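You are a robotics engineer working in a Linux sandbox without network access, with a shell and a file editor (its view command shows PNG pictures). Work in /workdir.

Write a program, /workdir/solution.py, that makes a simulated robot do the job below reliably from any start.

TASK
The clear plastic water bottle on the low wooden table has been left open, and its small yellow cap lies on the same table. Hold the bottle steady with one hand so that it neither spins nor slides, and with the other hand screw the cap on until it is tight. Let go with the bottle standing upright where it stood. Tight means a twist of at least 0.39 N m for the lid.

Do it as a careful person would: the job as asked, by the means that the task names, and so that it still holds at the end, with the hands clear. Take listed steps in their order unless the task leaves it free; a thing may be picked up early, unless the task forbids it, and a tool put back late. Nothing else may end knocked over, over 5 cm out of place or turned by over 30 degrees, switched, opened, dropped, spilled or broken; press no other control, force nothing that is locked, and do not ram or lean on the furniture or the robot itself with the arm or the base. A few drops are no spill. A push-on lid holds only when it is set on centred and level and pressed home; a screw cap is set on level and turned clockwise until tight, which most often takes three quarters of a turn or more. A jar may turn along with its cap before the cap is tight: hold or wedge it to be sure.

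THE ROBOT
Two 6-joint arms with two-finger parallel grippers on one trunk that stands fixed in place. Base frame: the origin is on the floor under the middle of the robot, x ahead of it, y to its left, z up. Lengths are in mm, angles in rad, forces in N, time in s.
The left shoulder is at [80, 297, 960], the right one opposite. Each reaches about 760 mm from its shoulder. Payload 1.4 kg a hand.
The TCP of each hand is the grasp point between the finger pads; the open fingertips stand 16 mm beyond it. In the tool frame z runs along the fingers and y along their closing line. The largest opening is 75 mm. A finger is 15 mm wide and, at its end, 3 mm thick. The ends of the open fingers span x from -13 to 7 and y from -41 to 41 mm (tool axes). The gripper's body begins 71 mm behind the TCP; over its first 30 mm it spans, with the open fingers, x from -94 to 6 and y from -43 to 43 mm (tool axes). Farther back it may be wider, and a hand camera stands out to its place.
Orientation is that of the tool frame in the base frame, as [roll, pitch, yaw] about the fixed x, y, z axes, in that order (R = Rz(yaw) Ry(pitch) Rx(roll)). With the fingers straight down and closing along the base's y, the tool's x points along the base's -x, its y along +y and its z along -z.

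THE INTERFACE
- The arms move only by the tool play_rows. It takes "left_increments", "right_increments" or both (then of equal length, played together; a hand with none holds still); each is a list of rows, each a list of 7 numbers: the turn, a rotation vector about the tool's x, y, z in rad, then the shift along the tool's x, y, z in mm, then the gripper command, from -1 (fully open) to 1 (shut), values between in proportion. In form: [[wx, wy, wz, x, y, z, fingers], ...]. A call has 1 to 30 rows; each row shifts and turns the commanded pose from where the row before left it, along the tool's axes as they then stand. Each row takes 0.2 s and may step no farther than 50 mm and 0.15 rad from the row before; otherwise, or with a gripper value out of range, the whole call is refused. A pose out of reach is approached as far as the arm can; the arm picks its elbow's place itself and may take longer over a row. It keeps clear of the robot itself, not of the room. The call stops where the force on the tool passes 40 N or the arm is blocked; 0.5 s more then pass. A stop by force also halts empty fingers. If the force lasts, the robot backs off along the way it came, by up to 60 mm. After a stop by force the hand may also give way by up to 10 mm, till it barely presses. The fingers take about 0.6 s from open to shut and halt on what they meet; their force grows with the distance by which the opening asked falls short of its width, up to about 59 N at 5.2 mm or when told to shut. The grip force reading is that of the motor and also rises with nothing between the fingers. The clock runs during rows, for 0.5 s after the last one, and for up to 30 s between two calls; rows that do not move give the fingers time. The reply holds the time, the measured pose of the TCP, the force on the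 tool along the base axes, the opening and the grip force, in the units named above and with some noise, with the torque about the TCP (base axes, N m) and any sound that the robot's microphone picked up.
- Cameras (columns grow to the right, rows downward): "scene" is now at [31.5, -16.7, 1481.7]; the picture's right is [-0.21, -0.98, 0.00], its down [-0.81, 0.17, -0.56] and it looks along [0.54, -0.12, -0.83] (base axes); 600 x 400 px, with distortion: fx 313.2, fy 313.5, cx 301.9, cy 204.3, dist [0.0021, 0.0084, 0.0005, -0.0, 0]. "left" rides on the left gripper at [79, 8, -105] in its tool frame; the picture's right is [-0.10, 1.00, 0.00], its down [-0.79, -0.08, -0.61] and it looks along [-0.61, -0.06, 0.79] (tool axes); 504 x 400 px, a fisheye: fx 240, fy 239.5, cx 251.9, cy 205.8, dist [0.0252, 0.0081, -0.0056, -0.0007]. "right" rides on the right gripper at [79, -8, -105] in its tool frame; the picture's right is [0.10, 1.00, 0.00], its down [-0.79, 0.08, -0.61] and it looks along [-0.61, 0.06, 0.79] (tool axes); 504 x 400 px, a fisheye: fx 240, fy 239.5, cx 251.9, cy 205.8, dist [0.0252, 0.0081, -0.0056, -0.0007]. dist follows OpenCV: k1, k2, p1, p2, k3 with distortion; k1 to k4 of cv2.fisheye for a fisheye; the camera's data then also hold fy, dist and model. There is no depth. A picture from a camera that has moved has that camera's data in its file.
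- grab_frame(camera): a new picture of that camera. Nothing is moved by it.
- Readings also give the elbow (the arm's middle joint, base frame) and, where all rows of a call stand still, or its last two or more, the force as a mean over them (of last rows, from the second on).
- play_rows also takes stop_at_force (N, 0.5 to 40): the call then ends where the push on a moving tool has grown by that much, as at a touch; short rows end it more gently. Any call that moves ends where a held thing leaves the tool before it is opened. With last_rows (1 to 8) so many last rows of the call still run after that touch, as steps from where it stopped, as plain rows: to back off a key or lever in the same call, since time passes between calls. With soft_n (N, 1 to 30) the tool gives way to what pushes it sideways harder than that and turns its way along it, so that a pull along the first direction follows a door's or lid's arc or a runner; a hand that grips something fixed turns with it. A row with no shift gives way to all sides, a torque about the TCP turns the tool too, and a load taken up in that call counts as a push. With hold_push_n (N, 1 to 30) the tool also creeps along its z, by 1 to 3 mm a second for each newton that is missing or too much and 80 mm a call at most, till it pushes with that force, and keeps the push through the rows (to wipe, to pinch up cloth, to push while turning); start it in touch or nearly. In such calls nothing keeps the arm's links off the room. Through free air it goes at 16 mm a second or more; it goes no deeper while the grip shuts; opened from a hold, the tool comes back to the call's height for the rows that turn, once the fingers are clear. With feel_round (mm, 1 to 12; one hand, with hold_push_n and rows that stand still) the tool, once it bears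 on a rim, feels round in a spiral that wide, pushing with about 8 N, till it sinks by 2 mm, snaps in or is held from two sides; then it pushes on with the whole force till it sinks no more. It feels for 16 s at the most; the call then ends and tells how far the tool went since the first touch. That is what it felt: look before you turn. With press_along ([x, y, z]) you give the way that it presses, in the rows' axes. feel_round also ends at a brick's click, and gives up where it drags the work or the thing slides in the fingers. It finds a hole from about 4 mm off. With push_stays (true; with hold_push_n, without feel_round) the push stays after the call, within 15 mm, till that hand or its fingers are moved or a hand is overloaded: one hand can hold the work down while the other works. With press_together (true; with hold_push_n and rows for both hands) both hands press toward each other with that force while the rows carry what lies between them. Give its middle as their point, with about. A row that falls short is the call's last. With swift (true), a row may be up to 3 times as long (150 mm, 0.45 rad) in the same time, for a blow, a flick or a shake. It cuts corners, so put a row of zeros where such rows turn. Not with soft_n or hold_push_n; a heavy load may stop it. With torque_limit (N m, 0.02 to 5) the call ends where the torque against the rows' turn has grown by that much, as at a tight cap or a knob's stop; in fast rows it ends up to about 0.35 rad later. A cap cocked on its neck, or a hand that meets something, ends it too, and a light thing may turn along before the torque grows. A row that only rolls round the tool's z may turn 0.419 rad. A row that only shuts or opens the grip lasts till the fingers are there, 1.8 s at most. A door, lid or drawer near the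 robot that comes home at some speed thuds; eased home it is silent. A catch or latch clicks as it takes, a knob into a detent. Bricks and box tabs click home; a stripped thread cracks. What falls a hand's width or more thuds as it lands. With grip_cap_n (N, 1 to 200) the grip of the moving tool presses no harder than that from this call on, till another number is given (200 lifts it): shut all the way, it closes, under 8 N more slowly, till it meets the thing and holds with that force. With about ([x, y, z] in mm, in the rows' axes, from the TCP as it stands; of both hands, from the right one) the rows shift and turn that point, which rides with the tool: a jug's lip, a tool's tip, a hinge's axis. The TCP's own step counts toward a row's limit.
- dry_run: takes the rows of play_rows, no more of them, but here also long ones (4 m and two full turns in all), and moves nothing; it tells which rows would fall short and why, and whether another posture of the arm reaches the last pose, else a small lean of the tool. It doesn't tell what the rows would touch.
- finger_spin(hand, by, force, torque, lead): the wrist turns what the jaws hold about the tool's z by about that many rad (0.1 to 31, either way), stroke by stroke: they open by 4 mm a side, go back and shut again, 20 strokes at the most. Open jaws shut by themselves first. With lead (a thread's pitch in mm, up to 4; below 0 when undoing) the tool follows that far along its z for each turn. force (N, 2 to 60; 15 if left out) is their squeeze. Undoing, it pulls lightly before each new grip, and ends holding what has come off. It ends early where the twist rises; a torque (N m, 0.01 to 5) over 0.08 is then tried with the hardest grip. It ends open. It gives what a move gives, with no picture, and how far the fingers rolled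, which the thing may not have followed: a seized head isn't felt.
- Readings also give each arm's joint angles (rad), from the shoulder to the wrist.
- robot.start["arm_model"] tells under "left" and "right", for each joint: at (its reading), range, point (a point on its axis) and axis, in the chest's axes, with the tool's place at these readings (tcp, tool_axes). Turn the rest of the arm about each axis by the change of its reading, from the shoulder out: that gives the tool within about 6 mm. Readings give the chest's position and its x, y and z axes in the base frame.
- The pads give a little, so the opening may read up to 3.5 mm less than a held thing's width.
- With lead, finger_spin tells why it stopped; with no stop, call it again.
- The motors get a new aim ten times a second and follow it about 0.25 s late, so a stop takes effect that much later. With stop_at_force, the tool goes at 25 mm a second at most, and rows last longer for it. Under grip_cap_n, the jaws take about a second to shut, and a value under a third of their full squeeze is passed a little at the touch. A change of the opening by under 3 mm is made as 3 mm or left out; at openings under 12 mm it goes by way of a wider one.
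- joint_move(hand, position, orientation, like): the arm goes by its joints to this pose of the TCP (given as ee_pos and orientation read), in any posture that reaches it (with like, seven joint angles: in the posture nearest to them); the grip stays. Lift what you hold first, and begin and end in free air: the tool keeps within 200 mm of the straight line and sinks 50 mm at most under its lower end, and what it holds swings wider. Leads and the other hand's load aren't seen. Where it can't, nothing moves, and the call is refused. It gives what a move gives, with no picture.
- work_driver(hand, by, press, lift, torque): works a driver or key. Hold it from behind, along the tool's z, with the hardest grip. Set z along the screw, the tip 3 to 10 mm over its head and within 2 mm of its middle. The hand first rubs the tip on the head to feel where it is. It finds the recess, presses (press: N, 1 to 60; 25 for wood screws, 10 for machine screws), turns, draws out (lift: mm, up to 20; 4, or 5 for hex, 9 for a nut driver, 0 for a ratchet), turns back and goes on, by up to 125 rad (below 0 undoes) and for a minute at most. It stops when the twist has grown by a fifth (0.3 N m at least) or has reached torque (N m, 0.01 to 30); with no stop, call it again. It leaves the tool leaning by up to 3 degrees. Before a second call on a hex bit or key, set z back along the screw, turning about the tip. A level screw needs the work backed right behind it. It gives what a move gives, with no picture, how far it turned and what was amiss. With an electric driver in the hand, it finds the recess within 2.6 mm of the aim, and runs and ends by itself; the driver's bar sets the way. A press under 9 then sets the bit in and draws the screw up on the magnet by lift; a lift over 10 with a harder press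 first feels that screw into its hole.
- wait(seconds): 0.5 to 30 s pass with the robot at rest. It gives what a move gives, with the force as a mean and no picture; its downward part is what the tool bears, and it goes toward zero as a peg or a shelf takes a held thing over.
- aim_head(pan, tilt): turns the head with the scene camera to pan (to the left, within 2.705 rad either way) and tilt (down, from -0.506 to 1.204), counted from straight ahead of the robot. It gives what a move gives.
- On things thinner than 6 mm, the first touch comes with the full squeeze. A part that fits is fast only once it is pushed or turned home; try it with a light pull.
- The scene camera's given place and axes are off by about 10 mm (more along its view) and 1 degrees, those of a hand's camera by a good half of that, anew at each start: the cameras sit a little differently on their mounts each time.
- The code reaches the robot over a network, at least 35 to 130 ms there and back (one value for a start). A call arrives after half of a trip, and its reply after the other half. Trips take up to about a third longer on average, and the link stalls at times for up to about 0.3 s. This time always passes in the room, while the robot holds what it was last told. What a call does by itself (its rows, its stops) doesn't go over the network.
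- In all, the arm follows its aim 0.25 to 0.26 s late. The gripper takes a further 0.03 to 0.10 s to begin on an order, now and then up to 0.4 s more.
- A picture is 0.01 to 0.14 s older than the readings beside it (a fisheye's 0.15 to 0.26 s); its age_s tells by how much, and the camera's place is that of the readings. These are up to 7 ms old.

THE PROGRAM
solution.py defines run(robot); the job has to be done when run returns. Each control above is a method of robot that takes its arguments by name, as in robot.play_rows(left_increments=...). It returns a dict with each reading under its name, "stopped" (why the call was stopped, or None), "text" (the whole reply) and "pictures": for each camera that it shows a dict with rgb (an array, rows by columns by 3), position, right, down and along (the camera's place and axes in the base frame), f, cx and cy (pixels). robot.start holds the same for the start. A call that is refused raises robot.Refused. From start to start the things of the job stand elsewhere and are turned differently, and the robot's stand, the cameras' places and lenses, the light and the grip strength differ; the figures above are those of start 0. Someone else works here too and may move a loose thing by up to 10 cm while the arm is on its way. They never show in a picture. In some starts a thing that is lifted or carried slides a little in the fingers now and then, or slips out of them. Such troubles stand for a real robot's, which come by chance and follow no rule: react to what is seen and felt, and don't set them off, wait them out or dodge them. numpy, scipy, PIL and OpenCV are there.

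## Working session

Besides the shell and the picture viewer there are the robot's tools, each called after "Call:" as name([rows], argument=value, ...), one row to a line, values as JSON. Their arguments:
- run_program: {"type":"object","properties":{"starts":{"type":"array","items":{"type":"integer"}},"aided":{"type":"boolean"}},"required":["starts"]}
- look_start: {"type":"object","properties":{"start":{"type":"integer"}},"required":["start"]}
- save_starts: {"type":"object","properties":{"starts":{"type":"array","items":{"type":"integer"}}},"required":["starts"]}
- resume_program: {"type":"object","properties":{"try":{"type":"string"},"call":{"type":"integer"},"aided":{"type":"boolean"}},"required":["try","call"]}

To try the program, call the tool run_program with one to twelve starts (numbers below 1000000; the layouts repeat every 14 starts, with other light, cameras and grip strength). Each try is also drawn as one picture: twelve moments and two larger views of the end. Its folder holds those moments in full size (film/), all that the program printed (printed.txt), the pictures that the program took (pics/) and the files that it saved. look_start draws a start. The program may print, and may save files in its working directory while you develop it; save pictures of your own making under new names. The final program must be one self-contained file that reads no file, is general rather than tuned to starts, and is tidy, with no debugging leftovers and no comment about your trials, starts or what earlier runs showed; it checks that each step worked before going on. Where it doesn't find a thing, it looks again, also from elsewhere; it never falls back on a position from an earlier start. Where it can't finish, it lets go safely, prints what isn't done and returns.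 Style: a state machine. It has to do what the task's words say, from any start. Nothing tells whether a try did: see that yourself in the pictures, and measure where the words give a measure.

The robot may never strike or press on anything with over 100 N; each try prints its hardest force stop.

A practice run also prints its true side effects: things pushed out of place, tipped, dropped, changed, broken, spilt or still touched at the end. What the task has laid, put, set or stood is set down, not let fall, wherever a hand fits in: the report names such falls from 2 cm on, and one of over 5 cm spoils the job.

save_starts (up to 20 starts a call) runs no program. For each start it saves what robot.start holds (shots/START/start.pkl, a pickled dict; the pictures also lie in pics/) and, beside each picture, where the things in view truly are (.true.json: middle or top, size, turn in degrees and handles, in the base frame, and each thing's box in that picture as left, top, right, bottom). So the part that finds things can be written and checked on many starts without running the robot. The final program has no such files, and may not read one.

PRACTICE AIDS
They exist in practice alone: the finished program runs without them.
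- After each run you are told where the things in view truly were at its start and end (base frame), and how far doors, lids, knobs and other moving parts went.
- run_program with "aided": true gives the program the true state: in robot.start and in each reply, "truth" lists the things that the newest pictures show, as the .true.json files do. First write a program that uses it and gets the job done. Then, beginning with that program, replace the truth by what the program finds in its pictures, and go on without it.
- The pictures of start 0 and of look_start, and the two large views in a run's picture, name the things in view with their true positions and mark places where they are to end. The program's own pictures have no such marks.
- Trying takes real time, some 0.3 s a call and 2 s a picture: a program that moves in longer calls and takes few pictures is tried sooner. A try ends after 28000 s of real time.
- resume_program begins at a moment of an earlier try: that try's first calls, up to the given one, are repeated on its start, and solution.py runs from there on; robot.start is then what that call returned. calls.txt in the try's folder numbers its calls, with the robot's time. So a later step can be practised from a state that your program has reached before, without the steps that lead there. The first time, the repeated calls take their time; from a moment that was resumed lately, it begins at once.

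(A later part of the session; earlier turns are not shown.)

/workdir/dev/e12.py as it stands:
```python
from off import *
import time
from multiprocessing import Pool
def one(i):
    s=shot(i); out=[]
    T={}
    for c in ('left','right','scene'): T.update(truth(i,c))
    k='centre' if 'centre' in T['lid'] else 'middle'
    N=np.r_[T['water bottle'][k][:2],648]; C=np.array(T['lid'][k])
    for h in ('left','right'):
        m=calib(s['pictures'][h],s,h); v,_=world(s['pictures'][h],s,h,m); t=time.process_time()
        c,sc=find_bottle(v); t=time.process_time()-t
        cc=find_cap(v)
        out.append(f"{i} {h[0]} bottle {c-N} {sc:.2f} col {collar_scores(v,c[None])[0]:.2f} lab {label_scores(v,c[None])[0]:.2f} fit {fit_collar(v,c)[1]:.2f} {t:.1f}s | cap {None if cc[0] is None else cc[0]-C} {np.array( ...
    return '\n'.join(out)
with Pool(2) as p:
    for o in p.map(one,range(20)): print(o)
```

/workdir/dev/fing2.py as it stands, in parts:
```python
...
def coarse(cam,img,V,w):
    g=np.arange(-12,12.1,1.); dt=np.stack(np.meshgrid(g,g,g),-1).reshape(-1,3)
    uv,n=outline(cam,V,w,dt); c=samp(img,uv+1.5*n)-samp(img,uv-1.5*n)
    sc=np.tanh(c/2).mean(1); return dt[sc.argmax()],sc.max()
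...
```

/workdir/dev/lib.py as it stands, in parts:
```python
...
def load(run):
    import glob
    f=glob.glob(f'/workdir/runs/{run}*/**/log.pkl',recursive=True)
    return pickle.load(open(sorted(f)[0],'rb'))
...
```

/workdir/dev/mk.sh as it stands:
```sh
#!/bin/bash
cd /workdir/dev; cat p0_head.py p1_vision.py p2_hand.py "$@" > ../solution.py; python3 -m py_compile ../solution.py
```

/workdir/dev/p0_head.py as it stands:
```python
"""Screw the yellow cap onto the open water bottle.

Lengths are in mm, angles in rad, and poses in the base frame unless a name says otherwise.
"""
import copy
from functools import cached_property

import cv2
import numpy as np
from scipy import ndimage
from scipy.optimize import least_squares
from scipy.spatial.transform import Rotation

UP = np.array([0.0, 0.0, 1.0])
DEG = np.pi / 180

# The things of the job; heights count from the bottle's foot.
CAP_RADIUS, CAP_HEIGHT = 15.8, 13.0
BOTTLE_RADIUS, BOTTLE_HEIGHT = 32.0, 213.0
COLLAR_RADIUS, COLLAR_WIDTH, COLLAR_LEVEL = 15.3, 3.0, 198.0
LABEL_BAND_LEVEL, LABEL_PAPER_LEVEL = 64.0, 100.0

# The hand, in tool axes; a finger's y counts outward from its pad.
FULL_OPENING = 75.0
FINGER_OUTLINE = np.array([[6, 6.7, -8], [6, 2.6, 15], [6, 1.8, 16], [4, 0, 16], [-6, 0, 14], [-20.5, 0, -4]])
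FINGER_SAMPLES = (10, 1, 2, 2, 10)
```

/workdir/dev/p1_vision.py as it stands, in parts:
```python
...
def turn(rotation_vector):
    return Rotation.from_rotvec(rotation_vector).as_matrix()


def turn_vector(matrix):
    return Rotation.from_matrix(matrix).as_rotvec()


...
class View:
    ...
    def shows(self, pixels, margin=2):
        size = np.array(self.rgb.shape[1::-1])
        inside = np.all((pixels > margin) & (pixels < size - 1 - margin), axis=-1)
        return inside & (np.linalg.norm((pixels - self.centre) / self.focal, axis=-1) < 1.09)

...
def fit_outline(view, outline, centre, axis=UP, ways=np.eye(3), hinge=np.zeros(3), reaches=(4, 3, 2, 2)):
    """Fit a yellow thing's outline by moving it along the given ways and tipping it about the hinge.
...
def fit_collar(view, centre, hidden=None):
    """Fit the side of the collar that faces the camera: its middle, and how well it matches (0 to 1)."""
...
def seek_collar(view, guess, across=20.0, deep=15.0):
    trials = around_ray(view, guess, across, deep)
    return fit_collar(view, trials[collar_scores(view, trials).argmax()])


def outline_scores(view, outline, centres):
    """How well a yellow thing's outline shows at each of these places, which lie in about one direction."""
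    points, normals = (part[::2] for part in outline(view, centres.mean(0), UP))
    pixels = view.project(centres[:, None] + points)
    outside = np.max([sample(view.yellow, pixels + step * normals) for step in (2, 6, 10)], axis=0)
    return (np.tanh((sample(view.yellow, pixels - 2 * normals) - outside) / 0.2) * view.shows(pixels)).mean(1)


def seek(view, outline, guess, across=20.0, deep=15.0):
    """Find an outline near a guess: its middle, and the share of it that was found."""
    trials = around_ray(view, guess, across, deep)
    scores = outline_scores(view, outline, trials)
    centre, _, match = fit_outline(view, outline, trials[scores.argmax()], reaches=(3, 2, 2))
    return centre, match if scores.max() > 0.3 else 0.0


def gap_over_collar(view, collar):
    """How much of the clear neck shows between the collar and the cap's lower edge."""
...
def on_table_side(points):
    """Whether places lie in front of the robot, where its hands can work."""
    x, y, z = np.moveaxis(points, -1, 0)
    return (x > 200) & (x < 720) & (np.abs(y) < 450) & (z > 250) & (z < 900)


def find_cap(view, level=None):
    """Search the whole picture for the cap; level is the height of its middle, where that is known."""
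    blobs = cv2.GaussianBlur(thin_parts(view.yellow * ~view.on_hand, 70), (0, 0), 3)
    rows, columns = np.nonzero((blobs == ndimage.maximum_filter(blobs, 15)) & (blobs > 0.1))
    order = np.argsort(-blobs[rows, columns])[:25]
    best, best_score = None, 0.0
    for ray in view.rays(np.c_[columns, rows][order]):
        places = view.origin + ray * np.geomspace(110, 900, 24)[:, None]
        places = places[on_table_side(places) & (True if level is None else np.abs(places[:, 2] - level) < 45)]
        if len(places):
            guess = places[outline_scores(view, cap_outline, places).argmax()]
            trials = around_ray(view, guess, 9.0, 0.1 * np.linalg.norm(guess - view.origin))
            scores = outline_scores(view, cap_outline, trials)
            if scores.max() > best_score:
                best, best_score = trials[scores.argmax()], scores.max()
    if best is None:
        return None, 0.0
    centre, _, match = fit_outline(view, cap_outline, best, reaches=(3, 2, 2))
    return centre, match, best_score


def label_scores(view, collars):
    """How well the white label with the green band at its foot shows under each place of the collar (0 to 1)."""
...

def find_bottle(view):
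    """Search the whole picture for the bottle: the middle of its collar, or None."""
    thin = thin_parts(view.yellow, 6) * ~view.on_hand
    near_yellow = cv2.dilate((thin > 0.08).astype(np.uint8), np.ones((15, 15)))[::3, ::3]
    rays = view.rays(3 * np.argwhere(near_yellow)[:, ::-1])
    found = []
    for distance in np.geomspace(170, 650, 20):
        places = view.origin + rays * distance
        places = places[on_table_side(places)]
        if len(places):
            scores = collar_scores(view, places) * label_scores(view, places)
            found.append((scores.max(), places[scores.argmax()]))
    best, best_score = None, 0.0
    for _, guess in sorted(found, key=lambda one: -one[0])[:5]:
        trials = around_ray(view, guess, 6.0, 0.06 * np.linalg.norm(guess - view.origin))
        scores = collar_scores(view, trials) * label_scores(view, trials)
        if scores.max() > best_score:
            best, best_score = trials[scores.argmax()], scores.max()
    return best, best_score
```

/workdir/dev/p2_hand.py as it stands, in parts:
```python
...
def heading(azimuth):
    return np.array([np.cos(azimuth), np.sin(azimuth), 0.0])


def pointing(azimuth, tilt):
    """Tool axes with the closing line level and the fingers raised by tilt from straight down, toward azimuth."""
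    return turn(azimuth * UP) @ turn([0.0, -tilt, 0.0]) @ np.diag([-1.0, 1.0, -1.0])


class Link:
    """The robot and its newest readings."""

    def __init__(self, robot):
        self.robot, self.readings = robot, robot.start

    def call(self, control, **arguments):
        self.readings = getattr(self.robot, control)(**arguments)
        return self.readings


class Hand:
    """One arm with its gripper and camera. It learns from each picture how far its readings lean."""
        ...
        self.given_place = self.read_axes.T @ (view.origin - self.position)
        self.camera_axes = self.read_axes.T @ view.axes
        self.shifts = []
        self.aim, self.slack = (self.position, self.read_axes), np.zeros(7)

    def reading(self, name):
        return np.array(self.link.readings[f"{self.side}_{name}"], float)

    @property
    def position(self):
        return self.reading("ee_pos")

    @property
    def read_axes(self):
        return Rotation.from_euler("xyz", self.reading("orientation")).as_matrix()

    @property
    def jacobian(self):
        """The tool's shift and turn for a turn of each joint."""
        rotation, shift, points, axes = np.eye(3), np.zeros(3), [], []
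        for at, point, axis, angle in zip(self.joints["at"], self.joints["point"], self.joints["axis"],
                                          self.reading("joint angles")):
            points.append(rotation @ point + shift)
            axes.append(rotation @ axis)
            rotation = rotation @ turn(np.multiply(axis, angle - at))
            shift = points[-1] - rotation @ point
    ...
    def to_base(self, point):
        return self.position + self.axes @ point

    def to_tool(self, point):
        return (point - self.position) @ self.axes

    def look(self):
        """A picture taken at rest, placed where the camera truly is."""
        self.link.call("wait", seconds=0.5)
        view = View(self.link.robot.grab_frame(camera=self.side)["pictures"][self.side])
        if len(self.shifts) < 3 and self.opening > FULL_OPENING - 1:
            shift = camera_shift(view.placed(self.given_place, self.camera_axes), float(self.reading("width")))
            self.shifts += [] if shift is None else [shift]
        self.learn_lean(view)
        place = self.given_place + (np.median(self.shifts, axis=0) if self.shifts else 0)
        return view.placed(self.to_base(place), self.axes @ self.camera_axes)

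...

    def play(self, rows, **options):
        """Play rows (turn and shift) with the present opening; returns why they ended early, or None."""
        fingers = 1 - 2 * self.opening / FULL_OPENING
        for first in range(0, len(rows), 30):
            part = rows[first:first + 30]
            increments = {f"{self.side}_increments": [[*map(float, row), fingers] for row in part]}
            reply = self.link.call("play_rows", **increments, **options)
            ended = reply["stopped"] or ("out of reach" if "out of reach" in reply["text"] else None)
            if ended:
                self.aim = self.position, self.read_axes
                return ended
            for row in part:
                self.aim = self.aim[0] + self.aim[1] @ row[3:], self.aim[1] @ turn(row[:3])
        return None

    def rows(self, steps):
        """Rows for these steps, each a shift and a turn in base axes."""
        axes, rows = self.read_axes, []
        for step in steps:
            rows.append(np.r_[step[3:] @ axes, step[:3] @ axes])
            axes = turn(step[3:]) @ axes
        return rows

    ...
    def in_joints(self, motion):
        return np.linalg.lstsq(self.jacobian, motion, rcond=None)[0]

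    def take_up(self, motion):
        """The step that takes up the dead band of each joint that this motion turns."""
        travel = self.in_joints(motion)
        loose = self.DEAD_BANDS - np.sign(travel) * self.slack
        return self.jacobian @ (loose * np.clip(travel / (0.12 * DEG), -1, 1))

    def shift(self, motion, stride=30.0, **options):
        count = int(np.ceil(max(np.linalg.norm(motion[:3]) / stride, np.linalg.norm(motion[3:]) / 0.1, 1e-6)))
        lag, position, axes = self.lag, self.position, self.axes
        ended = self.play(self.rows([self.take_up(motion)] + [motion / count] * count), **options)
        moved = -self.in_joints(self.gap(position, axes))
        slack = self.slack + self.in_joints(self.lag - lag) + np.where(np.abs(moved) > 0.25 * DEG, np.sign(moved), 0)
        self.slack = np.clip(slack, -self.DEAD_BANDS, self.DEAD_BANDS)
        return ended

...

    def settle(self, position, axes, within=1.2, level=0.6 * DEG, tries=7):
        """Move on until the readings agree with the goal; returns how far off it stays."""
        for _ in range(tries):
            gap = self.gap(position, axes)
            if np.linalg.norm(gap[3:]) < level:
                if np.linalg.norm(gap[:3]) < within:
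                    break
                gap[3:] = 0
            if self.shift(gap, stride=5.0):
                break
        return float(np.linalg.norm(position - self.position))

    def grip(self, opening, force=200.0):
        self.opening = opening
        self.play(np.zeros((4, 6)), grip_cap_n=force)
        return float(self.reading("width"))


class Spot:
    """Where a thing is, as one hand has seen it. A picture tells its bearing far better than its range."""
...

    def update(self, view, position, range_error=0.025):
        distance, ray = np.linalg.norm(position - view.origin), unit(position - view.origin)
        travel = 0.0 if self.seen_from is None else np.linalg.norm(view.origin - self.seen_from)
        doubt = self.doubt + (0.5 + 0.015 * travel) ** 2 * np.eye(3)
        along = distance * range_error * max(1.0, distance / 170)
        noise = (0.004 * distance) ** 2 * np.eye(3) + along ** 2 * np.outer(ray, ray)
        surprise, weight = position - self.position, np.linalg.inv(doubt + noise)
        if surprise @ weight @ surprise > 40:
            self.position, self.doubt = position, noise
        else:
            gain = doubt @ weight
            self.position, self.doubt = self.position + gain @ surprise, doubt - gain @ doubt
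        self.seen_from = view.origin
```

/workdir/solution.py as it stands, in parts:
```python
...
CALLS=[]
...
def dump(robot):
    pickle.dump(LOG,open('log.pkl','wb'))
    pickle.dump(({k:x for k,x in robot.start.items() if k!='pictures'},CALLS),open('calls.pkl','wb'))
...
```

```bash
cd /workdir/dev; sed -i "s/T.update(truth(i,c))/T.update(truth(i%14,c))/" e12.py; OMP_NUM_THREADS=1 python3 e12.py
```

```text
0 l bottle [0.35 0.69 3.  ] 0.30 col 0.40 lab 0.73 fit 0.93 0.3s | cap [ 10.24 -17.98 -31.28] [1.   0.84]
0 r bottle [  88.87  119.18 -156.34] 0.17 col 0.39 lab 0.43 fit 0.76 0.6s | cap [-2.24  5.53  4.39] [1.   0.84]
1 l bottle [-5.88  3.68 11.72] 0.26 col 0.56 lab 0.47 fit 0.96 0.5s | cap [ 3.91 -3.13 -2.97] [0.96 0.86]
1 r bottle [-1.45 -6.41  7.47] 0.15 col 0.39 lab 0.39 fit 0.52 0.6s | cap [-0.17 -3.47  8.94] [0.85 0.81]
2 l bottle [ 0.41 -4.98 -5.78] 0.29 col 0.50 lab 0.58 fit 0.97 0.3s | cap [-0.68 -2.47  1.18] [1.   0.84]
2 r bottle [-1.19  5.41 -1.73] 0.06 col 0.33 lab 0.19 fit 0.82 0.4s | cap [ -0.03   5.7  -12.14] [1.   0.76]
3 l bottle [-2.43 -2.01  2.9 ] 0.22 col 0.44 lab 0.46 fit 0.95 0.5s | cap [ 2.18 -2.41  2.01] [1.   0.85]
3 r bottle [  86.21  123.03 -123.04] 0.08 col 0.19 lab 0.44 fit 0.85 0.6s | cap [-2.86 -7.21 15.35] [0.9 0.8]
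4 l bottle [ 0.93  1.9  -5.26] 0.09 col 0.19 lab 0.51 fit 0.67 0.4s | cap [-1.23  3.84  5.17] [0.97 0.84]
4 r bottle [ 4.59  8.49 -8.87] 0.37 col 0.50 lab 0.74 fit 0.77 0.3s | cap [ 10.1    9.26 -25.77] [0.94 0.84]
5 l bottle [ 0.   -0.26 -1.12] 0.17 col 0.25 lab 0.69 fit 0.96 0.6s | cap [-6.89  5.88 19.32] [0.93 0.84]
5 r bottle [ 0.    6.35 -3.82] 0.32 col 0.57 lab 0.56 fit 0.66 0.7s | cap [-4.26  1.68  9.01] [0.79 0.83]
6 l bottle [-102.48 -196.22  168.94] 0.07 col 0.18 lab 0.39 fit 0.24 0.5s | cap [-4.3   2.88 16.28] [0.96 0.83]
6 r bottle [ 101.41   95.62 -129.88] 0.07 col 0.25 lab 0.29 fit 0.86 0.3s | cap [  7.02   3.27 -15.05] [0.91 0.8 ]
7 l bottle [-8.41  1.32 17.7 ] 0.09 col 0.22 lab 0.43 fit 0.87 0.4s | cap [-5.85  7.99 25.62] [0.9  0.79]
7 r bottle [-5.72 -4.88 11.65] 0.08 col 0.32 lab 0.24 fit 0.86 0.2s | cap [-1.91 -0.04  7.44] [0.84 0.76]
8 l bottle [ 3.62 -0.38 -3.78] 0.24 col 0.38 lab 0.65 fit 0.95 0.2s | cap [-3.63 13.29 24.65] [1.   0.82]
8 r bottle [  91.14  124.23 -168.75] 0.11 col 0.26 lab 0.42 fit 0.28 0.6s | cap [-8.32 -1.7  23.93] [0.8 0.8]
9 l bottle [-15.03   0.42  22.3 ] 0.11 col 0.26 lab 0.41 fit 0.90 0.7s | cap [-3.14 -1.68  7.53] [1.   0.86]
9 r bottle [ 0.85 13.61 -7.16] 0.15 col 0.35 lab 0.44 fit 0.93 0.3s | cap [-9.77  8.84 29.48] [0.95 0.81]
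10 l bottle [-201.77   -0.31  124.74] 0.04 col 0.23 lab 0.18 fit 0.23 0.6s | cap [-4.34 10.62 21.42] [1.   0.82]
10 r bottle [ 1.52  5.4  -3.5 ] 0.27 col 0.45 lab 0.59 fit 0.92 0.4s | cap [ 13.55   9.59 -28.94] [0.93 0.83]
11 l bottle [ 0.29 -2.6  -1.37] 0.16 col 0.25 lab 0.64 fit 0.94 0.7s | cap [ 24.66 -39.68 -73.44] [0.89 0.83]
11 r bottle [-40.5  154.6  227.49] 0.07 col 0.24 lab 0.29 fit 0.19 0.6s | cap [ 17.08   3.69 -35.34] [0.82 0.78]
12 l bottle [0.24 0.07 1.37] 0.48 col 0.59 lab 0.81 fit 0.96 0.4s | cap [ 2.26 -4.33 -2.26] [0.99 0.85]
12 r bottle [  8.75  15.2  -17.05] 0.16 col 0.40 lab 0.40 fit 0.48 0.5s | cap [-8.98  4.9  24.78] [0.99 0.8 ]
13 l bottle [-4.47  3.05 20.57] 0.15 col 0.33 lab 0.45 fit 0.97 0.3s | cap [ 0.6   5.83 15.41] [0.99 0.82]
13 r bottle [  97.58  160.8  -178.33] 0.12 col 0.33 lab 0.37 fit 0.49 0.4s | cap [-4.26  3.73 11.44] [0.86 0.81]
14 l bottle [-63.13  53.53  17.36] 0.08 col 0.38 lab 0.22 fit 0.76 0.8s | cap [ 3.58 -3.9  -1.24] [0.96 0.87]
14 r bottle [  99.35  134.27 -175.08] 0.08 col 0.21 lab 0.37 fit 0.41 0.5s | cap [0.7  5.05 0.72] [0.94 0.79]
15 l bottle [-3.98  6.7  13.55] 0.19 col 0.42 lab 0.45 fit 0.97 0.3s | cap [ 1.13 -2.91 -4.86] [0.95 0.84]
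15 r bottle [ -19.13 -167.17 -104.62] 0.07 col 0.26 lab 0.26 fit 0.42 0.5s | cap [  8.74  -2.43 -12.68] [0.85 0.82]
16 l bottle [-0.34  0.59  3.75] 0.32 col 0.48 lab 0.69 fit 0.91 0.2s | cap [-2.45  8.79 22.36] [1.   0.83]
16 r bottle [-1.81  7.78 -1.39] 0.09 col 0.36 lab 0.25 fit 0.79 0.5s | cap [-10.7    1.08  42.27] [0.89 0.8 ]
17 l bottle [-10.06  -3.52  15.09] 0.15 col 0.39 lab 0.38 fit 0.81 0.3s | cap [-7.33  4.87 17.7 ] [0.94 0.81]
17 r bottle [ -1.13 -10.2    5.92] 0.19 col 0.50 lab 0.39 fit 0.86 0.6s | cap [-12.27  -6.83  34.55] [0.97 0.81]
18 l bottle [-5.78  7.48 10.1 ] 0.12 col 0.29 lab 0.41 fit 0.88 0.4s | cap [-0.23  4.28  4.94] [0.93 0.85]
18 r bottle [  6.32  12.72 -11.44] 0.23 col 0.39 lab 0.59 fit 0.77 0.5s | cap [ 2.68  6.65 -3.44] [0.93 0.85]
19 l bottle [-4.47  2.27 10.73] 0.24 col 0.39 lab 0.63 fit 0.91 0.7s | cap [-12.97  13.56  35.54] [1.   0.78]
19 r bottle [-2.48  2.13  2.93] 0.09 col 0.30 lab 0.29 fit 0.90 0.4s | cap [-2.34  1.51  2.12] [0.9  0.76]
```

```bash
cd /workdir; cat dev/x7.py; head -c 1800 runs/012_start4/printed.txt; echo; tail -n 5 runs/012_start4/calls.txt | cut -c1-400; python3 - <<'E'
import pickle,glob
st,C=pickle.load(open('/workdir/runs/013_start13/calls.pkl','rb'))
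print(C[20][3]['text'][:1500]); print([k for k in C[20][3]])
E
```

```text
def run(robot):
    link=Link(robot); L=Hand(link,'left'); R=Hand(link,'right')
    B=np.array([400.,60,560.])   # a virtual foot, in free air over the table
    B=np.array([430.,270,450.]) if 0 else B
    import re
    corner=np.array([6,0,16.])
    L.move(np.array([330,300,800.]),pointing(-70*DEG,55*DEG))
    first=True
    for laz,ltilt,up,short in ((-68,65,70,5),(-68,65,55,5),(-68,70,65,8),(-85,65,70,5),(-50,65,70,5)):
        O=pointing(laz*DEG,ltilt*DEG); G=B+UP*up-heading(laz*DEG)*short
        e=L.move(G,O); L.opening=62; L.settle(G,O,3); out=[]
        for op in (30,54):
          R.opening=op; R.play(np.zeros((3,6))); out.append('|')
          for az in (0,15,30,45,60,75,90):
            P=pointing(az*DEG,45*DEG); top=B+UP*(208+60)-P@corner
            steps=[R.gap(top,P)]+[np.r_[0,0,-4.,0,0,0]]*29
            r=robot.dry_run(right_increments=[[*map(float,x),1-2*op/75] for x in R.rows(steps)])
            if first: print({k:v for k,v in r.items() if k!='pictures'}); first=False
            m=re.search(r'row (\d+)[^(]*\(?([^;)]*)',r['text']); out.append(None if not m else (4*(int(m.group(1))-1)-60, 'O' if 'other' in r['text'] else r['text'][:80]))
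        print(laz,ltilt,up,short,e,out)
{'stopped': None, 'text': 'right hand would fall short: row 1, 2, 3, 4, 5, 6, 7, 8, 9, 10, 11, 12, 13, 14, 15, 16, 17, 18, 19, 20, 21, 22, 23, 24, 25, 26, 27, 28, 29, 30 (row 1: the arm would meet the other arm; short by 25.0 mm and 0.052 rad; no clear posture reaches the last pose from here; it does with the tool turned by [0.0, 0.262, 0.0] rad about the base axes)', 'right hand would fall short': 'row 1, 2, 3, 4, 5, 6, 7, 8, 9, 10, 11, 12, 13, 14, 15, 16, 17, 18, 19, 20, 21, 22, 23, 24, 25, 26, 27, 28, 29, 30 (row 1: the arm would meet the other arm; short by 25.0 mm and 0.052 rad; no clear posture reaches the last pose from here; it does with the tool turned by [0.0, 0.262, 0.0] rad about the base axes)', 'truth': [{'name': 'water bottle', 'centre': [495.0, -17.0, 556.0], 'size': [64.0, 64.0, 213.0], 'yaw': -12.0, 'tilt': 0, 'foot_top_z': [450.0, 663.0]}, {'name': 'lid', 'centre': [490.0, -120.0, 456.0], 'size': [32.0, 32.0, 13.0], 'yaw': 180.0, 'tilt': 0, 'foot_top_z': [450.0, 463.0]}, {'name': 'printer front door', 'centre': [461.0, -555.0, 598.0], 'handles': [[441.0, -555.0, 660.0]], 'moves': 'turns', 'axis': [0.0, -1.0, 0.0], 'pivot': [450.0, -555.0, 512.0], 'now': -0.0, 'shut_open': [0.0, 88.0]}, {'name': 'paper bundle', 'centre': [774.0, 38.0, 566.0], 'size': [216.0, 279.0, 18.0], 'yaw': -88.0, 'tilt': 0, 'foot_top_z': [557.0, 575.0]}, {'name': 'paper bundle', 'centre': [771.0, 38.0, 546.0], 'size': [216.0, 279.0, 21.0], 'yaw': -90.0, 'tilt': 0, 'foot_top_z': [535.0, 557.0]}, {'name': 'paper bundle', 'centre': [770.0, 36.0, 525.0], 'size': [216.0, 279.0, 20.0], 'yaw': -90.0, 'tilt': 0, 'foot_top_z': [515.0, 535.0]}, {'name': 'paper bundle', 'centre': [775.0, 39.0, 506.0], 'size': [216.0, 279.0, 19.0], 'yaw': -90.0, 'tilt':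 0, 'foot_top_z': [496.0, 515.0]}, {'na
91 41.4 s dry_run
92 41.5 s dry_run
93 41.6 s dry_run
94 41.7 s dry_run
95 41.7 s dry_run
time_s: 32.2
left_ee_pos: [453.9, 64.7, 517.6]
left_orientation: [3.072, 1.113, 1.594]
left_force: [-2.9, 1.1, 5.2]
left_mean force: [-2.43, 1.32, 4.7]
left_wrist_torque: [0.12, -0.07, 0.04]
left_width: 63.2
left_grip_force: 32.7
left_joint angles: [0.272, 1.674, 0.0, 1.438, -0.607, 0.581, -0.88]
left_elbow: [332.0, 224.1, 932.9]
right_ee_pos: [356.0, -172.2, 830.8]
right_orientation: [3.131, 0.007, 3.14]
right_force: [0.8, 0.6, -0.5]
right_mean force: [0.22, -0.03, 0.21]
right_wrist_torque: [0.03, 0.0, -0.03]
right_width: 75.1
right_grip_force: 0.0
right_joint angles: [0.356, 0.475, 0.0, 1.847, 0.81, 1.564, 0.358]
right_elbow: [192.0, -251.1, 1195.0]
left joints allow a turn about the tool's z of: [1.047, -2.967]
chest position: [0.1, 0.0, 959.8]
chest axes: [[1.0, 0.0, 0.0], [0.0, 1.0, 0.0], [0.0, 0.0, 1.0]]
['stopped', 'text', 'time_s', 'left_ee_pos', 'left_orientation', 'left_force', 'left_mean force', 'left_wrist_torque', 'left_width', 'left_grip_force', 'left_joint angles', 'left_elbow', 'right_ee_pos', 'right_orientation', 'right_force', 'right_mean force', 'right_wrist_torque', 'right_width', 'right_grip_force', 'right_joint angles', 'right_elbow', "left joints allow a turn about the tool's z of", 'chest position', 'chest axes', 'truth']
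```

```bash
cd /workdir/dev; python3 - <<'E'
s=open('p0_head.py').read()
s=s.replace("import copy\n","import copy\nfrom collections import Counter\n")
s+='''FINGER_CORNER = np.array([6.0, 0.0, 16.0])
HAND_HALF_WIDTH = 45.0

# The left hand takes the bottle from the side, low down; the right hand leans so that its camera looks level.
BOTTLE_AZIMUTH, BOTTLE_TILT, BOTTLE_GRIP_LEVEL, BOTTLE_SQUEEZE = -68 * DEG, 65 * DEG, 70.0, 35.0
CAP_TILT, SET_ON_AZIMUTH = 45 * DEG, 50 * DEG
PICK_OPENING, REGRIP_OPENING, CARRY_SQUEEZE, TURN_SQUEEZE = 50.0, 60.0, 40.0, 60.0

# Bare neck between collar and cap: the most that shows under a seated cap, and under one that is screwed home.
SEATED_GAP, HOME_GAP = 7.0, 4.0
# Twists in N m: the cap is tight from 0.39 on, and the readings are coarse.
AIMED_TWIST, TWIST_LIMIT, TWIST_PER_TURN = 0.55, 0.7, 0.03 / DEG
'''
open('p0_head.py','w').write(s)

s=open('p1_vision.py').read()
s=s.replace('''    if best is None:
        return None, 0.0
    centre, _, match = fit_outline(view, cap_outline, best, reaches=(3, 2, 2))
    return centre, match, best_score
''','''    if best is None:
        return None
    centre, _, match = fit_outline(view, cap_outline, best, reaches=(3, 2, 2))
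    return centre if match > 0.6 else None
''').replace('''    best, best_score = None, 0.0
    for ray in view.rays''','''    best, best_score = None, 0.55
    for ray in view.rays''')
s=s.replace('''def find_bottle(view):
    """Search the whole picture for the bottle: the middle of its collar, or None."""''','''def find_bottle(view, level):
    """Search the whole picture for the bottle's collar, which lies at about this height."""''')
s=s.replace("places = places[on_table_side(places)]\n","places = places[on_table_side(places) & (np.abs(places[:, 2] - level) < 35)]\n")
s=s.replace('''    best, best_score = None, 0.0
    for _, guess in sorted''','''    best, best_score = None, 0.1
    for _, guess in sorted''').replace("    return best, best_score\n","    return best\n")
open('p1_vision.py','w').write(s)

s=open('p2_hand.py').read()
i=s.index("    def shift("); j=s.index("    def settle(")
s=s[:i]+'''    def follow(self, steps, **options):
        lag, position, axes = self.lag, self.position, self.axes
        ended = self.play(self.rows([self.take_up(np.sum(steps, axis=0)), *steps]), **options)
        moved = -self.in_joints(self.gap(position, axes))
        slack = self.slack + self.in_joints(self.lag - lag) + np.where(np.abs(moved) > 0.25 * DEG, np.sign(moved), 0)
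        self.slack = np.clip(slack, -self.DEAD_BANDS, self.DEAD_BANDS)
        return ended

    def shift(self, motion, stride=30.0):
        count = int(np.ceil(max(np.linalg.norm(motion[:3]) / stride, np.linalg.norm(motion[3:]) / 0.1, 1e-6)))
        return self.follow([motion / count] * count)

    def move(self, position, axes, stride=30.0):
        """Go straight to a pose. If something is in the way, come back and raise Blocked."""
        origin = self.position, self.axes
        if self.shift(self.gap(position, axes), stride) or np.linalg.norm(position - self.position) > 25:
            self.shift(self.gap(*origin), stride)
            raise Blocked(f"the {self.side} hand could not get through")

    def reaches(self, poses):
        """Whether the arm can go through these poses without meeting its limits or the robot itself."""
        before = [(self.position, self.axes), *poses]
        steps = [np.r_[end[0] - start[0], turn_vector(end[1] @ start[1].T)] for start, end in zip(before, poses)]
        return "fall short" not in self.link.robot.dry_run(**self.increments(self.rows(steps)))["text"]

'''+s[j:]
i=s.index("    def play("); j=s.index("    def rows(")
s=s[:i]+'''    def increments(self, rows):
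        fingers = 1 - 2 * self.opening / FULL_OPENING
        return {f"{self.side}_increments": [[*map(float, row), fingers] for row in rows]}

    def play(self, rows, **options):
        """Play rows (turn and shift) with the present opening; returns whether they ended early."""
        for first in range(0, len(rows), 30):
            part = rows[first:first + 30]
            reply = self.link.call("play_rows", **self.increments(part), **options)
            if reply["stopped"] or "out of reach" in reply["text"]:
                self.aim = self.position, self.read_axes
                return True
            for row in part:
                self.aim = self.aim[0] + self.aim[1] @ row[3:], self.aim[1] @ turn(row[:3])
        return False

'''+s[j:]
s=s.replace('''class Link:''','''class Blocked(Exception):
    """A hand could not get where it was sent."""


class Link:''')
s=s.replace('''    @property
    def read_axes(self):''','''    @property
    def width(self):
        return float(self.reading("width"))

    @property
    def azimuth(self):
        return np.arctan2(self.axes[1, 2], self.axes[0, 2])

    @property
    def read_axes(self):''')
s=s.replace('self.camera_axes), float(self.reading("width")))','self.camera_axes), self.width)')
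s=s.replace('''        self.play(np.zeros((4, 6)), grip_cap_n=force)
        return float(self.reading("width"))''','''        self.play(np.zeros((4, 6)), grip_cap_n=force)''')
s=s.replace('''    def update(self, view, position, range_error=0.025):
''','''    def update(self, view, position, range_error=0.025):
        """Take in a sighting; returns False if it is so far off that the thing must have moved."""
''').replace('''        if surprise @ weight @ surprise > 40:
            self.position, self.doubt = position, noise
        else:
            gain = doubt @ weight
            self.position, self.doubt = self.position + gain @ surprise, doubt - gain @ doubt
        self.seen_from = view.origin
''','''        self.seen_from = view.origin
        if surprise @ weight @ surprise > 40:
            self.position, self.doubt = position, noise
            return False
        gain = doubt @ weight
        self.position, self.doubt = self.position + gain @ surprise, doubt - gain @ doubt
        return True
''')
open('p2_hand.py','w').write(s)
E
cat > p3_job.py <<'E'


# ---------------------------------------------------------------- the job

class Failed(Exception):
    """The job cannot be finished."""


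class Job:
    """The state machine. Each state is a method that does one step, checks it and returns the next state."""

    MOST_VISITS = {"turn_cap": 30, "regrip": 36, "aim_cap": 16, "set_on": 12}
    USUAL_VISITS = 6

    def __init__(self, robot):
        self.link = Link(robot)
        self.left, self.right = Hand(self.link, "left"), Hand(self.link, "right")
        self.visits = Counter()
        self.home = None  # where the cap was first seen
        self.cap = self.bottle = self.neck = None  # the cap; the collar as the left and the right hand see it
        self.holds_bottle = False
        self.pick_path = None  # the poses by which the cap was picked up, while it is being carried
        self.held = self.held_tilt = None  # the cap's middle in tool axes, and the tool's tilt that makes it level
        self.misses = 0
        self.stroke = self.stroke_ends = None  # azimuths of a stroke, and where the collar is seen at its ends
        self.frictions, self.twist = [], 0.0

    def run(self):
        state = self.survey
        try:
            while state:
                name = state.__name__
                self.visits[name] += 1
                if self.visits[name] > self.MOST_VISITS.get(name, self.USUAL_VISITS):
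                    raise Failed(f"the step '{name}' kept going wrong")
                state = state()
        except (Failed, Blocked, self.link.robot.Refused) as trouble:
            print(f"Not done, the cap is not known to be tight on the standing bottle: {trouble}.")
            self.stand_down()

    # ------------------------------------------------ states

    def survey(self):
        """Find the cap with both hand cameras, which also tells how high the table is."""
        for offset in (None, (0, 0, 80), (-50, -100, 0), (100, 0, 0)):
            if offset:
                self.right.move(self.right.position + offset, self.right.axes)
            for hand in (self.left, self.right):
                view = hand.look()
                place = find_cap(view)
                if place is not None:
                    self.cap = self.cap or Spot(place, 100.0)
                    self.cap.update(view, place)
            if self.cap:
                self.home = self.cap.position
                return self.locate_bottle
        raise Failed("the cap was not found")

    def locate_bottle(self):
        """Look along the table from its left until the bottle shows."""
        level = self.home[2] - CAP_HEIGHT / 2 + COLLAR_LEVEL
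        for offset, azimuth in (((-80, 340, 290), -70), ((-70, 470, 290), -75), ((-110, 250, 320), -50),
                                ((-130, 380, 330), -30)):
            pose = self.home + offset, pointing(azimuth * DEG, 40 * DEG)
            if self.left.reaches([pose]):
                self.left.move(*pose)
                view = self.left.look()
                place = find_bottle(view, level)
                if place is not None:
                    self.bottle = Spot(place, 25.0)
                    self.bottle.update(view, fit_collar(view, place)[0], range_error=0.06)
                    return self.hold_bottle
        raise Failed("the bottle was not found")

    def hold_bottle(self):
        """Come down beside the bottle, watching its collar, then slide the fingers round it and shut them."""
        hand, axes, ahead = self.left, pointing(BOTTLE_AZIMUTH, BOTTLE_TILT), heading(BOTTLE_AZIMUTH)
        for back, up in ((160, 70), (150, -10), (120, -100)):
            hand.move(self.bottle.position - back * ahead + up * UP, axes)
            view = hand.look()
            place, match = seek_collar(view, self.bottle.position)
            if match < 0.7 or not self.bottle.update(view, place, range_error=0.06):
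                self.leave_bottle(160 - back)
                return self.locate_bottle
        goal = self.bottle.position - 2 * ahead + (BOTTLE_GRIP_LEVEL - COLLAR_LEVEL) * UP
        hand.move(goal - 65 * ahead, axes)
        hand.settle(goal - 60 * ahead, axes, within=1.5)
        if label_scores(hand.look(), self.bottle.position[None])[0] < 0.5:
            self.leave_bottle(90)
            return self.locate_bottle
        hand.move(goal, axes, stride=10.0)
        hand.settle(goal, axes, within=2.0, tries=3)
        hand.grip(0.0, BOTTLE_SQUEEZE)
        if abs(hand.width + 2 - 2 * BOTTLE_RADIUS) > 4:
            self.leave_bottle(140)
            return self.locate_bottle
        self.holds_bottle = True
        return self.find_neck if self.pick_path else self.locate_cap

    def locate_cap(self):
        """Look down on the table from over the height of the bottle."""
        hand = self.right
        hand.grip(PICK_OPENING)
        height = self.bottle.position[2] + 85
        if hand.position[2] < height - 20:
            hand.move(np.r_[hand.position[:2], height], hand.axes)
        for middle, offset, azimuth in ((self.cap.position, (-30, -15), 20), (self.home, (0, -120), 20),
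                                        (self.bottle.position, (-60, -90), 55), (self.home, (-40, -100), 70),
                                        (self.bottle.position, (-90, -20), 30)):
            pose = np.r_[middle[:2] + offset, height], pointing(azimuth * DEG, 10 * DEG)
            if hand.reaches([pose]):
                hand.move(*pose)
                view = hand.look()
                place = find_cap(view, self.home[2])
                if place is not None:
                    self.cap = Spot(place, 100.0)
                    self.cap.doubt[2, 2], self.cap.position[2] = 8.0 ** 2, self.home[2]
                    self.cap.update(view, place)
                    return self.take_cap
        raise Failed("the cap is nowhere on the table")

    def take_cap(self):
        """Come down on the cap, watching it, pinch it just over the table and lift it."""
        hand, azimuth = self.right, self.pick_azimuth()
        if azimuth is None:
            if not self.holds_bottle:
                raise Failed("there is no room for the hand round the cap")
            self.leave_bottle(150)
            return self.locate_cap
        hand.move(*self.way_down(azimuth)[0])
        for stage in (1, 2, 3):
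            hand.move(*self.way_down(azimuth)[stage])
            if stage == 3:
                hand.settle(*self.way_down(azimuth)[stage], within=2.0, tries=3)
            view = hand.look()
            place, match = seek(view, cap_outline, self.cap.position, *((20.0, 15.0) if stage == 1 else (10.0, 8.0)))
            if match < 0.55 or not self.cap.update(view, place):
                self.retrace(self.way_down(azimuth)[:stage])
                return self.locate_cap
        path = self.way_down(azimuth)
        hand.settle(*path[-1], within=1.5, tries=3)
        view = hand.look()
        place, _, match = fit_outline(view, cap_outline, self.cap.position)
        if match < 0.55 or not self.cap.update(view, place):
            self.retrace(path[:-1])
            return self.locate_cap
        hand.grip(0.0, CARRY_SQUEEZE)
        self.held, self.held_tilt = hand.to_tool(self.cap.position) * [1, 0, 1], CAP_TILT
        if not self.has_cap():
            hand.grip(PICK_OPENING)
        self.retrace(path[:-1])
        if not self.has_cap():
            return self.locate_cap
        self.pick_path, self.misses = path, 0
        return self.find_neck if self.holds_bottle else self.locate_bottle

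    def find_neck(self):
        """Carry the cap over the bottle and down toward the neck, watching the collar."""
        hand = self.right
        self.neck = Spot(self.bottle.position, 20.0)
        for height in (100, 65, 40):
            hand.shift(hand.gap(*self.cap_pose(self.neck.position + height * UP, SET_ON_AZIMUTH)))
            if not self.has_cap():
                return self.locate_cap
            view = hand.look()
            place, match = seek_collar(view, self.neck.position, across=30.0 if height == 100 else 12.0)
            if match < 0.7 or not self.neck.update(view, place):
                return self.find_neck
        self.stroke = self.plan_stroke()
        return self.aim_cap

    def aim_cap(self):
        """Hold the cap level, just over the neck's rim."""
        hand = self.right
        for _ in range(2):
            hand.settle(*self.cap_pose(self.neck.position + 25 * UP, SET_ON_AZIMUTH))
            if not self.has_cap():
                return self.locate_cap
            view = hand.look()
            place, match = seek_collar(view, self.neck.position, across=5.0, deep=4.0)
            if match < 0.7 or not self.neck.update(view, place):
                return self.find_neck
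            if not self.measure_held(view):
                return self.put_cap_back
        return self.set_on

    def set_on(self):
        """Lower the cap with a small sway to the sides; after a miss, try a little farther or nearer."""
        hand, ahead = self.right, heading(SET_ON_AZIMUTH)
        over = self.neck.position + (0, 2, -2, 4, -4, 1, -1, 6, -6)[self.misses % 9] * ahead
        position, axes = self.cap_pose(over + 24 * UP, SET_ON_AZIMUTH)
        hand.settle(position, axes)
        descent = np.r_[position - 15 * UP - hand.position, 0, 0, 0]
        sways = np.diff(1.2 * DEG * np.sin(np.arange(28) * np.pi / 3))
        hand.follow([descent / len(sways) + sway * hand.jacobian[:, 5] for sway in sways])
        if not self.has_cap():
            return self.locate_cap
        view = hand.look()
        place, match = seek_collar(view, self.neck.position, across=6.0, deep=4.0)
        if match > 0.6 and gap_over_collar(view, place) < SEATED_GAP:
            self.pick_path, self.stroke_ends, self.frictions, self.twist = None, [None, None], [], 0.0
            return self.turn_cap
        self.misses += 1
        hand.shift(np.r_[20 * UP, 0, 0, 0], stride=5.0)
        return self.aim_cap

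    def turn_cap(self):
        """One clockwise stroke, in pieces that get shorter as the twist grows."""
        hand = self.right
        sweep = left_over = hand.azimuth - self.stroke[1]
        drift = np.zeros(3)
        if self.stroke_ends[1] is not None:
            drift = self.stroke_ends[1] - self.neck.position - 3 * UP
        unloaded = self.left.reading("wrist_torque")[2]
        while left_over > 0.5 * DEG:
            piece = min(left_over, np.clip((AIMED_TWIST + 0.05 - self.twist) / TWIST_PER_TURN, 4 * DEG, 18 * DEG))
            hand.follow(self.arc(-piece, drift * piece / sweep), torque_limit=TWIST_LIMIT)
            left_over -= piece
            if not self.has_cap():
                return self.regrip
            turning, holding = hand.reading("wrist_torque")[2], unloaded - self.left.reading("wrist_torque")[2]
            self.frictions.append(turning)
            friction = np.clip(np.median(self.frictions[:7]), 0.05, 0.25)
            self.twist = (turning - friction + holding) / 2
            if self.twist > AIMED_TWIST:
                return self.check_home
        return self.regrip

    def regrip(self):
        """Let go of the cap, swing the open fingers back round it and take it again."""
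        hand = self.right
        hand.grip(REGRIP_OPENING)
        gap = self.see_capped(self.stroke_ends[1])
        if gap is None:
            return self.locate_cap
        if self.stroke_ends[1] is None:
            self.stroke_ends[1] = self.neck.position
        axes = pointing(self.stroke[0], CAP_TILT)
        corner = (COLLAR_WIDTH / 2 + gap + 3) * UP - axes @ FINGER_CORNER
        hand.move((self.neck.position if self.stroke_ends[0] is None else self.stroke_ends[0]) + corner, axes)
        if self.see_capped(self.stroke_ends[0]) is None:
            return self.locate_cap
        self.stroke_ends[0] = self.neck.position
        hand.settle(self.neck.position + corner, axes, tries=5)
        hand.grip(0.0, TURN_SQUEEZE)
        self.held = hand.to_tool(self.neck.position + (COLLAR_WIDTH / 2 + gap + CAP_HEIGHT / 2) * UP) * [1, 0, 1]
        return self.turn_cap if self.has_cap() else self.regrip

    def check_home(self):
        """A cap that is tight has also come down to the collar; one that has not is cocked."""
        self.right.grip(REGRIP_OPENING)
        gap = self.see_capped()
        if gap is None:
            return self.locate_cap
        if gap > HOME_GAP:
            raise Failed("the cap jams before it is home")
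        return self.let_go

    def let_go(self):
        """Take both hands away, and see that the bottle still stands where it was held."""
        hand = self.right
        hand.move(hand.position + 30 * UP, hand.axes, stride=10.0)
        self.leave_bottle(110)
        held_at = self.neck.position
        stands = self.see_capped() is not None and np.linalg.norm(self.neck.position - held_at) < 20
        hand.move(hand.position + 80 * UP, hand.axes)
        if not stands:
            raise Failed("the bottle is not where it stood")
        print(f"Done: the cap is tight, at about {self.twist:.2f} N m, and the bottle stands free.")
        return None

    def put_cap_back(self):
        """Set a cap that hangs badly in the fingers down on the table, to take it anew."""
        self.set_cap_down()
        return self.locate_cap

    # ------------------------------------------------ helpers

    def has_cap(self):
        if self.right.opening == 0 and abs(self.right.width + 1 - 2 * CAP_RADIUS) < 3:
            return True
        self.pick_path = None
        return False

    def cap_pose(self, place, azimuth):
        """The pose of the tool that puts the held cap level, with its middle at this place."""
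        axes = pointing(azimuth, self.held_tilt)
        return place - axes @ self.held, axes

    def measure_held(self, view):
        """Follow how the cap slides and tips in the fingers; returns whether it can still be set on."""
        hand = self.right
        axis = hand.axes @ pointing(0.0, self.held_tilt)[2]
        trials = hand.to_base(self.held) + np.arange(-9, 5.1, 0.5)[:, None] * UP
        guess = trials[outline_scores(view, skirt_outline, trials).argmax()]
        place, axis, match = fit_outline(view, skirt_outline, guess, axis, ways=UP[None], hinge=hand.axes[:, 1])
        if match < 0.5:
            return False
        self.held = hand.to_tool(place)
        across, _, along = -axis @ hand.axes
        if abs(np.arctan2(across, along) - self.held_tilt) > 3 * DEG:
            self.held_tilt = np.arctan2(across, along)
        return abs(self.held_tilt - CAP_TILT) < 12 * DEG

    def see_capped(self, guess=None):
        """Look for the cap on the neck: how much bare neck shows under it, or None if it isn't there."""
        guess = self.neck.position if guess is None else guess
        for across in (10.0, 25.0):
            view = self.right.look()
            place, match = seek(view, capped_outline, guess, across, 0.7 * across)
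            if match > 0.55:
                self.neck = Spot(place, 2.0)
                return gap_over_collar(view, place)
        return None

    def way_down(self, azimuth):
        """Poses from over the bottle's height down to the grip on the cap, which lies on the table."""
        axes, table = pointing(azimuth, CAP_TILT), self.cap.position - CAP_HEIGHT / 2 * UP
        stages = ((35, BOTTLE_HEIGHT + 50), (30, 115), (15, 55), (0, 18), (0, 4))
        return [(table - back * heading(azimuth) + up * UP - axes @ FINGER_CORNER, axes) for back, up in stages]

    def retrace(self, path):
        for pose in reversed(path):
            self.right.shift(self.right.gap(*pose), stride=15.0)

    def pick_azimuth(self):
        """The heading for taking the cap that leaves most room to the bottle and the left hand, or None."""
        discs = [(self.bottle.position, BOTTLE_RADIUS)]
        if self.holds_bottle:
            discs += [(self.bottle.position - back * heading(BOTTLE_AZIMUTH), HAND_HALF_WIDTH)
                      for back in (50, 100, 150, 200)]

        def room(azimuth):
            gaps = []
            for centre, radius in discs:
                along, across, _ = (centre - self.cap.position) @ turn(azimuth * UP)
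                gaps.append(np.hypot(max(along - 16, -220 - along, 0), max(abs(across) - HAND_HALF_WIDTH, 0)) - radius)
            return min(gaps)

        azimuths = sorted(np.arange(-40, 91, 10) * DEG, key=lambda a: 0.2 * abs(a / DEG - 20) - min(room(a), 25))
        return next((a for a in azimuths if room(a) > 6 and self.right.reaches(self.way_down(a))), None)

    def plan_stroke(self):
        """The azimuths between which the right hand can turn the cap beside the left hand."""
        place = self.neck.position + 6 * UP
        ends = []
        for choices, margin in (((80, 72, 64, 56), 4), ((20, 25, 30, 35, 40), -4)):
            free = (a for a in choices
                    if self.right.reaches([self.cap_pose(place, b * DEG) for b in (SET_ON_AZIMUTH / DEG, a + margin)]))
            ends.append(next(free, choices[-1]) * DEG)
        return ends

    def arc(self, angle, shift):
        """Steps that turn the held cap about its own upright axis while they shift it."""
        count = int(np.ceil(abs(angle) / (4 * DEG)))
        arm = self.right.position - self.right.to_base(self.held)
        arms = turn(np.linspace(0, angle, count + 1)[:, None] * UP) @ arm
        return [np.r_[step + shift / count, angle / count * UP] for step in np.diff(arms, axis=0)]

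    def leave_bottle(self, back):
        """Open the left hand, draw it back this far and raise it over the bottle's height."""
        hand = self.left
        hand.grip(FULL_OPENING)
        self.holds_bottle = False
        hand.shift(np.r_[-back * heading(BOTTLE_AZIMUTH), 0, 0, 0], stride=15.0)
        hand.shift(np.r_[0, 0, self.bottle.position[2] + 80 - hand.position[2], 0, 0, 0])

    def set_cap_down(self):
        hand, path = self.right, self.pick_path
        hand.shift(np.r_[0, 0, max(path[0][0][2], self.bottle.position[2] + 70) - hand.position[2], 0, 0, 0])
        for pose in path:
            hand.shift(hand.gap(*pose), stride=15.0)
        hand.grip(PICK_OPENING)
        self.pick_path = None
        self.retrace(path[:-1])

    def stand_down(self):
        """Leave everything resting, with the hands clear."""
        if self.pick_path and self.has_cap():
            self.set_cap_down()
        self.right.grip(REGRIP_OPENING)
        if self.bottle:
            self.right.shift(np.r_[0, 0, max(self.bottle.position[2] + 100 - self.right.position[2], 0), 0, 0, 0])
            self.leave_bottle(110 if self.left.position[2] < self.bottle.position[2] else 0)


def run(robot):
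    Job(robot).run()
E
cat > dbg.py <<'E'


# ---- development only
import pickle, traceback
np.set_printoptions(precision=1,suppress=True,linewidth=200)
LOG=[]; TAG=['']; CALLS=[]; EV=[]; TRUTH={}
class Proxy:
    def __init__(s,robot): s._r=robot
    def __getattr__(s,n): return getattr(s._r,n)
    def grab_frame(s,**a):
        r=s._r.grab_frame(**a); TRUTH.clear()
        TRUTH.update({t['name']:(t['centre'],t['yaw'],t['tilt']) for t in r.get('truth') or [] if t['name'] in('lid','water bottle')})
        return r
    def dry_run(s,**a):
        r=s._r.dry_run(**a); EV.append((TAG[0],len(LOG),len(CALLS),'dry',r['text'][:200])); return r
_look=Hand.look
def look(self):
    v=_look(self); r=self.link.readings
    LOG.append(dict(tag=TAG[0],hand=self.side,view={k:getattr(v,k) for k in('rgb','origin','axes','focal','centre','lens')},p=self.position,R=self.axes,opening=self.opening,
       truth=dict(TRUTH),call=len(CALLS),r={k:x for k,x in r.items() if k not in('pictures','text','arm_model','truth')}))
    EV.append((TAG[0],len(LOG),len(CALLS),'look',(self.side,self.position,dict(TRUTH))))
    return v
Hand.look=look
_call=Link.call
def call(self,control,**a):
    r=_call(self,control,**a)
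    CALLS.append((TAG[0],control,a,{k:x for k,x in r.items() if k not in('pictures','arm_model','truth')}))
    odd=[l[:200] for l in r['text'].split('\n') if not l.startswith(('left_','right_','chest','time','right joints','left joints','head'))]
    if odd: EV.append((TAG[0],len(LOG),len(CALLS),'odd',odd))
    return r
Link.call=call
DEPTH=[0]
def traced(f,name):
    def g(*a,**k):
        DEPTH[0]+=1
        try: out=f(*a,**k)
        finally: DEPTH[0]-=1
        if not DEPTH[0]: EV.append((TAG[0],len(LOG),len(CALLS),name,(out,a[0].position.copy()) if name=='update' else out))
        return out
    return g
for n in ('find_cap','find_bottle','seek','seek_collar','fit_collar','fit_outline','gap_over_collar','label_scores'): globals()[n]=traced(globals()[n],n)
Spot.update=traced(Spot.update,'update'); Hand.settle=traced(Hand.settle,'settle')
SEQ=[]
def staged(f):
    def g(self):
        TAG[0]=f.__name__; SEQ.append(f.__name__); out=f(self)
        EV.append((TAG[0],len(LOG),len(CALLS),'END',dict(held=self.held,tilt=self.held_tilt and round(self.held_tilt/DEG,1),twist=round(float(self.twist),2),stroke=self.stroke and np.array(self.stroke)/DEG,neck=self.neck and self.neck.position)))
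        return out
    g.__name__=f.__name__; return g
for n in ('survey locate_bottle hold_bottle locate_cap take_cap find_neck aim_cap set_on turn_cap regrip check_home let_go put_cap_back stand_down undo_cap').split():
    if hasattr(Job,n): setattr(Job,n,staged(getattr(Job,n)))
def run(robot):
    for x in (LOG,CALLS,EV,SEQ): x.clear()
    try: Job(Proxy(robot)).run()
    finally:
        print(' '.join(SEQ).replace('turn_cap regrip','T').replace('aim_cap set_on','S').replace('survey locate_bottle hold_bottle locate_cap take_cap find_neck','..'))
        pickle.dump(LOG,open('log.pkl','wb')); pickle.dump(EV,open('ev.pkl','wb'))
        pickle.dump(({k:x for k,x in robot.start.items() if k!='pictures'},CALLS),open('calls.pkl','wb'))
E
cat > /tmp/e.py <<'E'
import sys,pickle,glob,numpy as np
np.set_printoptions(precision=1,suppress=True,linewidth=250)
def f(x):
    if isinstance(x,(float,np.floating)): return f'{x:.2f}'
    if isinstance(x,np.ndarray): return str(x) if x.size>1 else f'{x.ravel()[0]:.2f}'
    if isinstance(x,(tuple,list)): return '('+' '.join(f(y) for y in x).replace('.00','')+')'
    if isinstance(x,dict): return ' '.join(f'{k}={f(v)}' for k,v in x.items() if v is not None)
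    return str(x)
EV=pickle.load(open(glob.glob(f'/workdir/runs/{sys.argv[1]}/ev.pkl')[0],'rb'))
tags=sys.argv[2].split(',') if len(sys.argv)>2 else None
line=''
for tag,nl,nc,kind,x in EV:
    if tags and tag not in tags: continue
    if kind=='dry' and 'fall short' not in x: continue
    if kind in('look','END'): print(line); line=f'{tag} L{nl-1} c{nc} '
    line+=f' {kind}:{f(x)}'
print(line)
E
./mk.sh p3_job.py dbg.py
```

```text
(no output)
```

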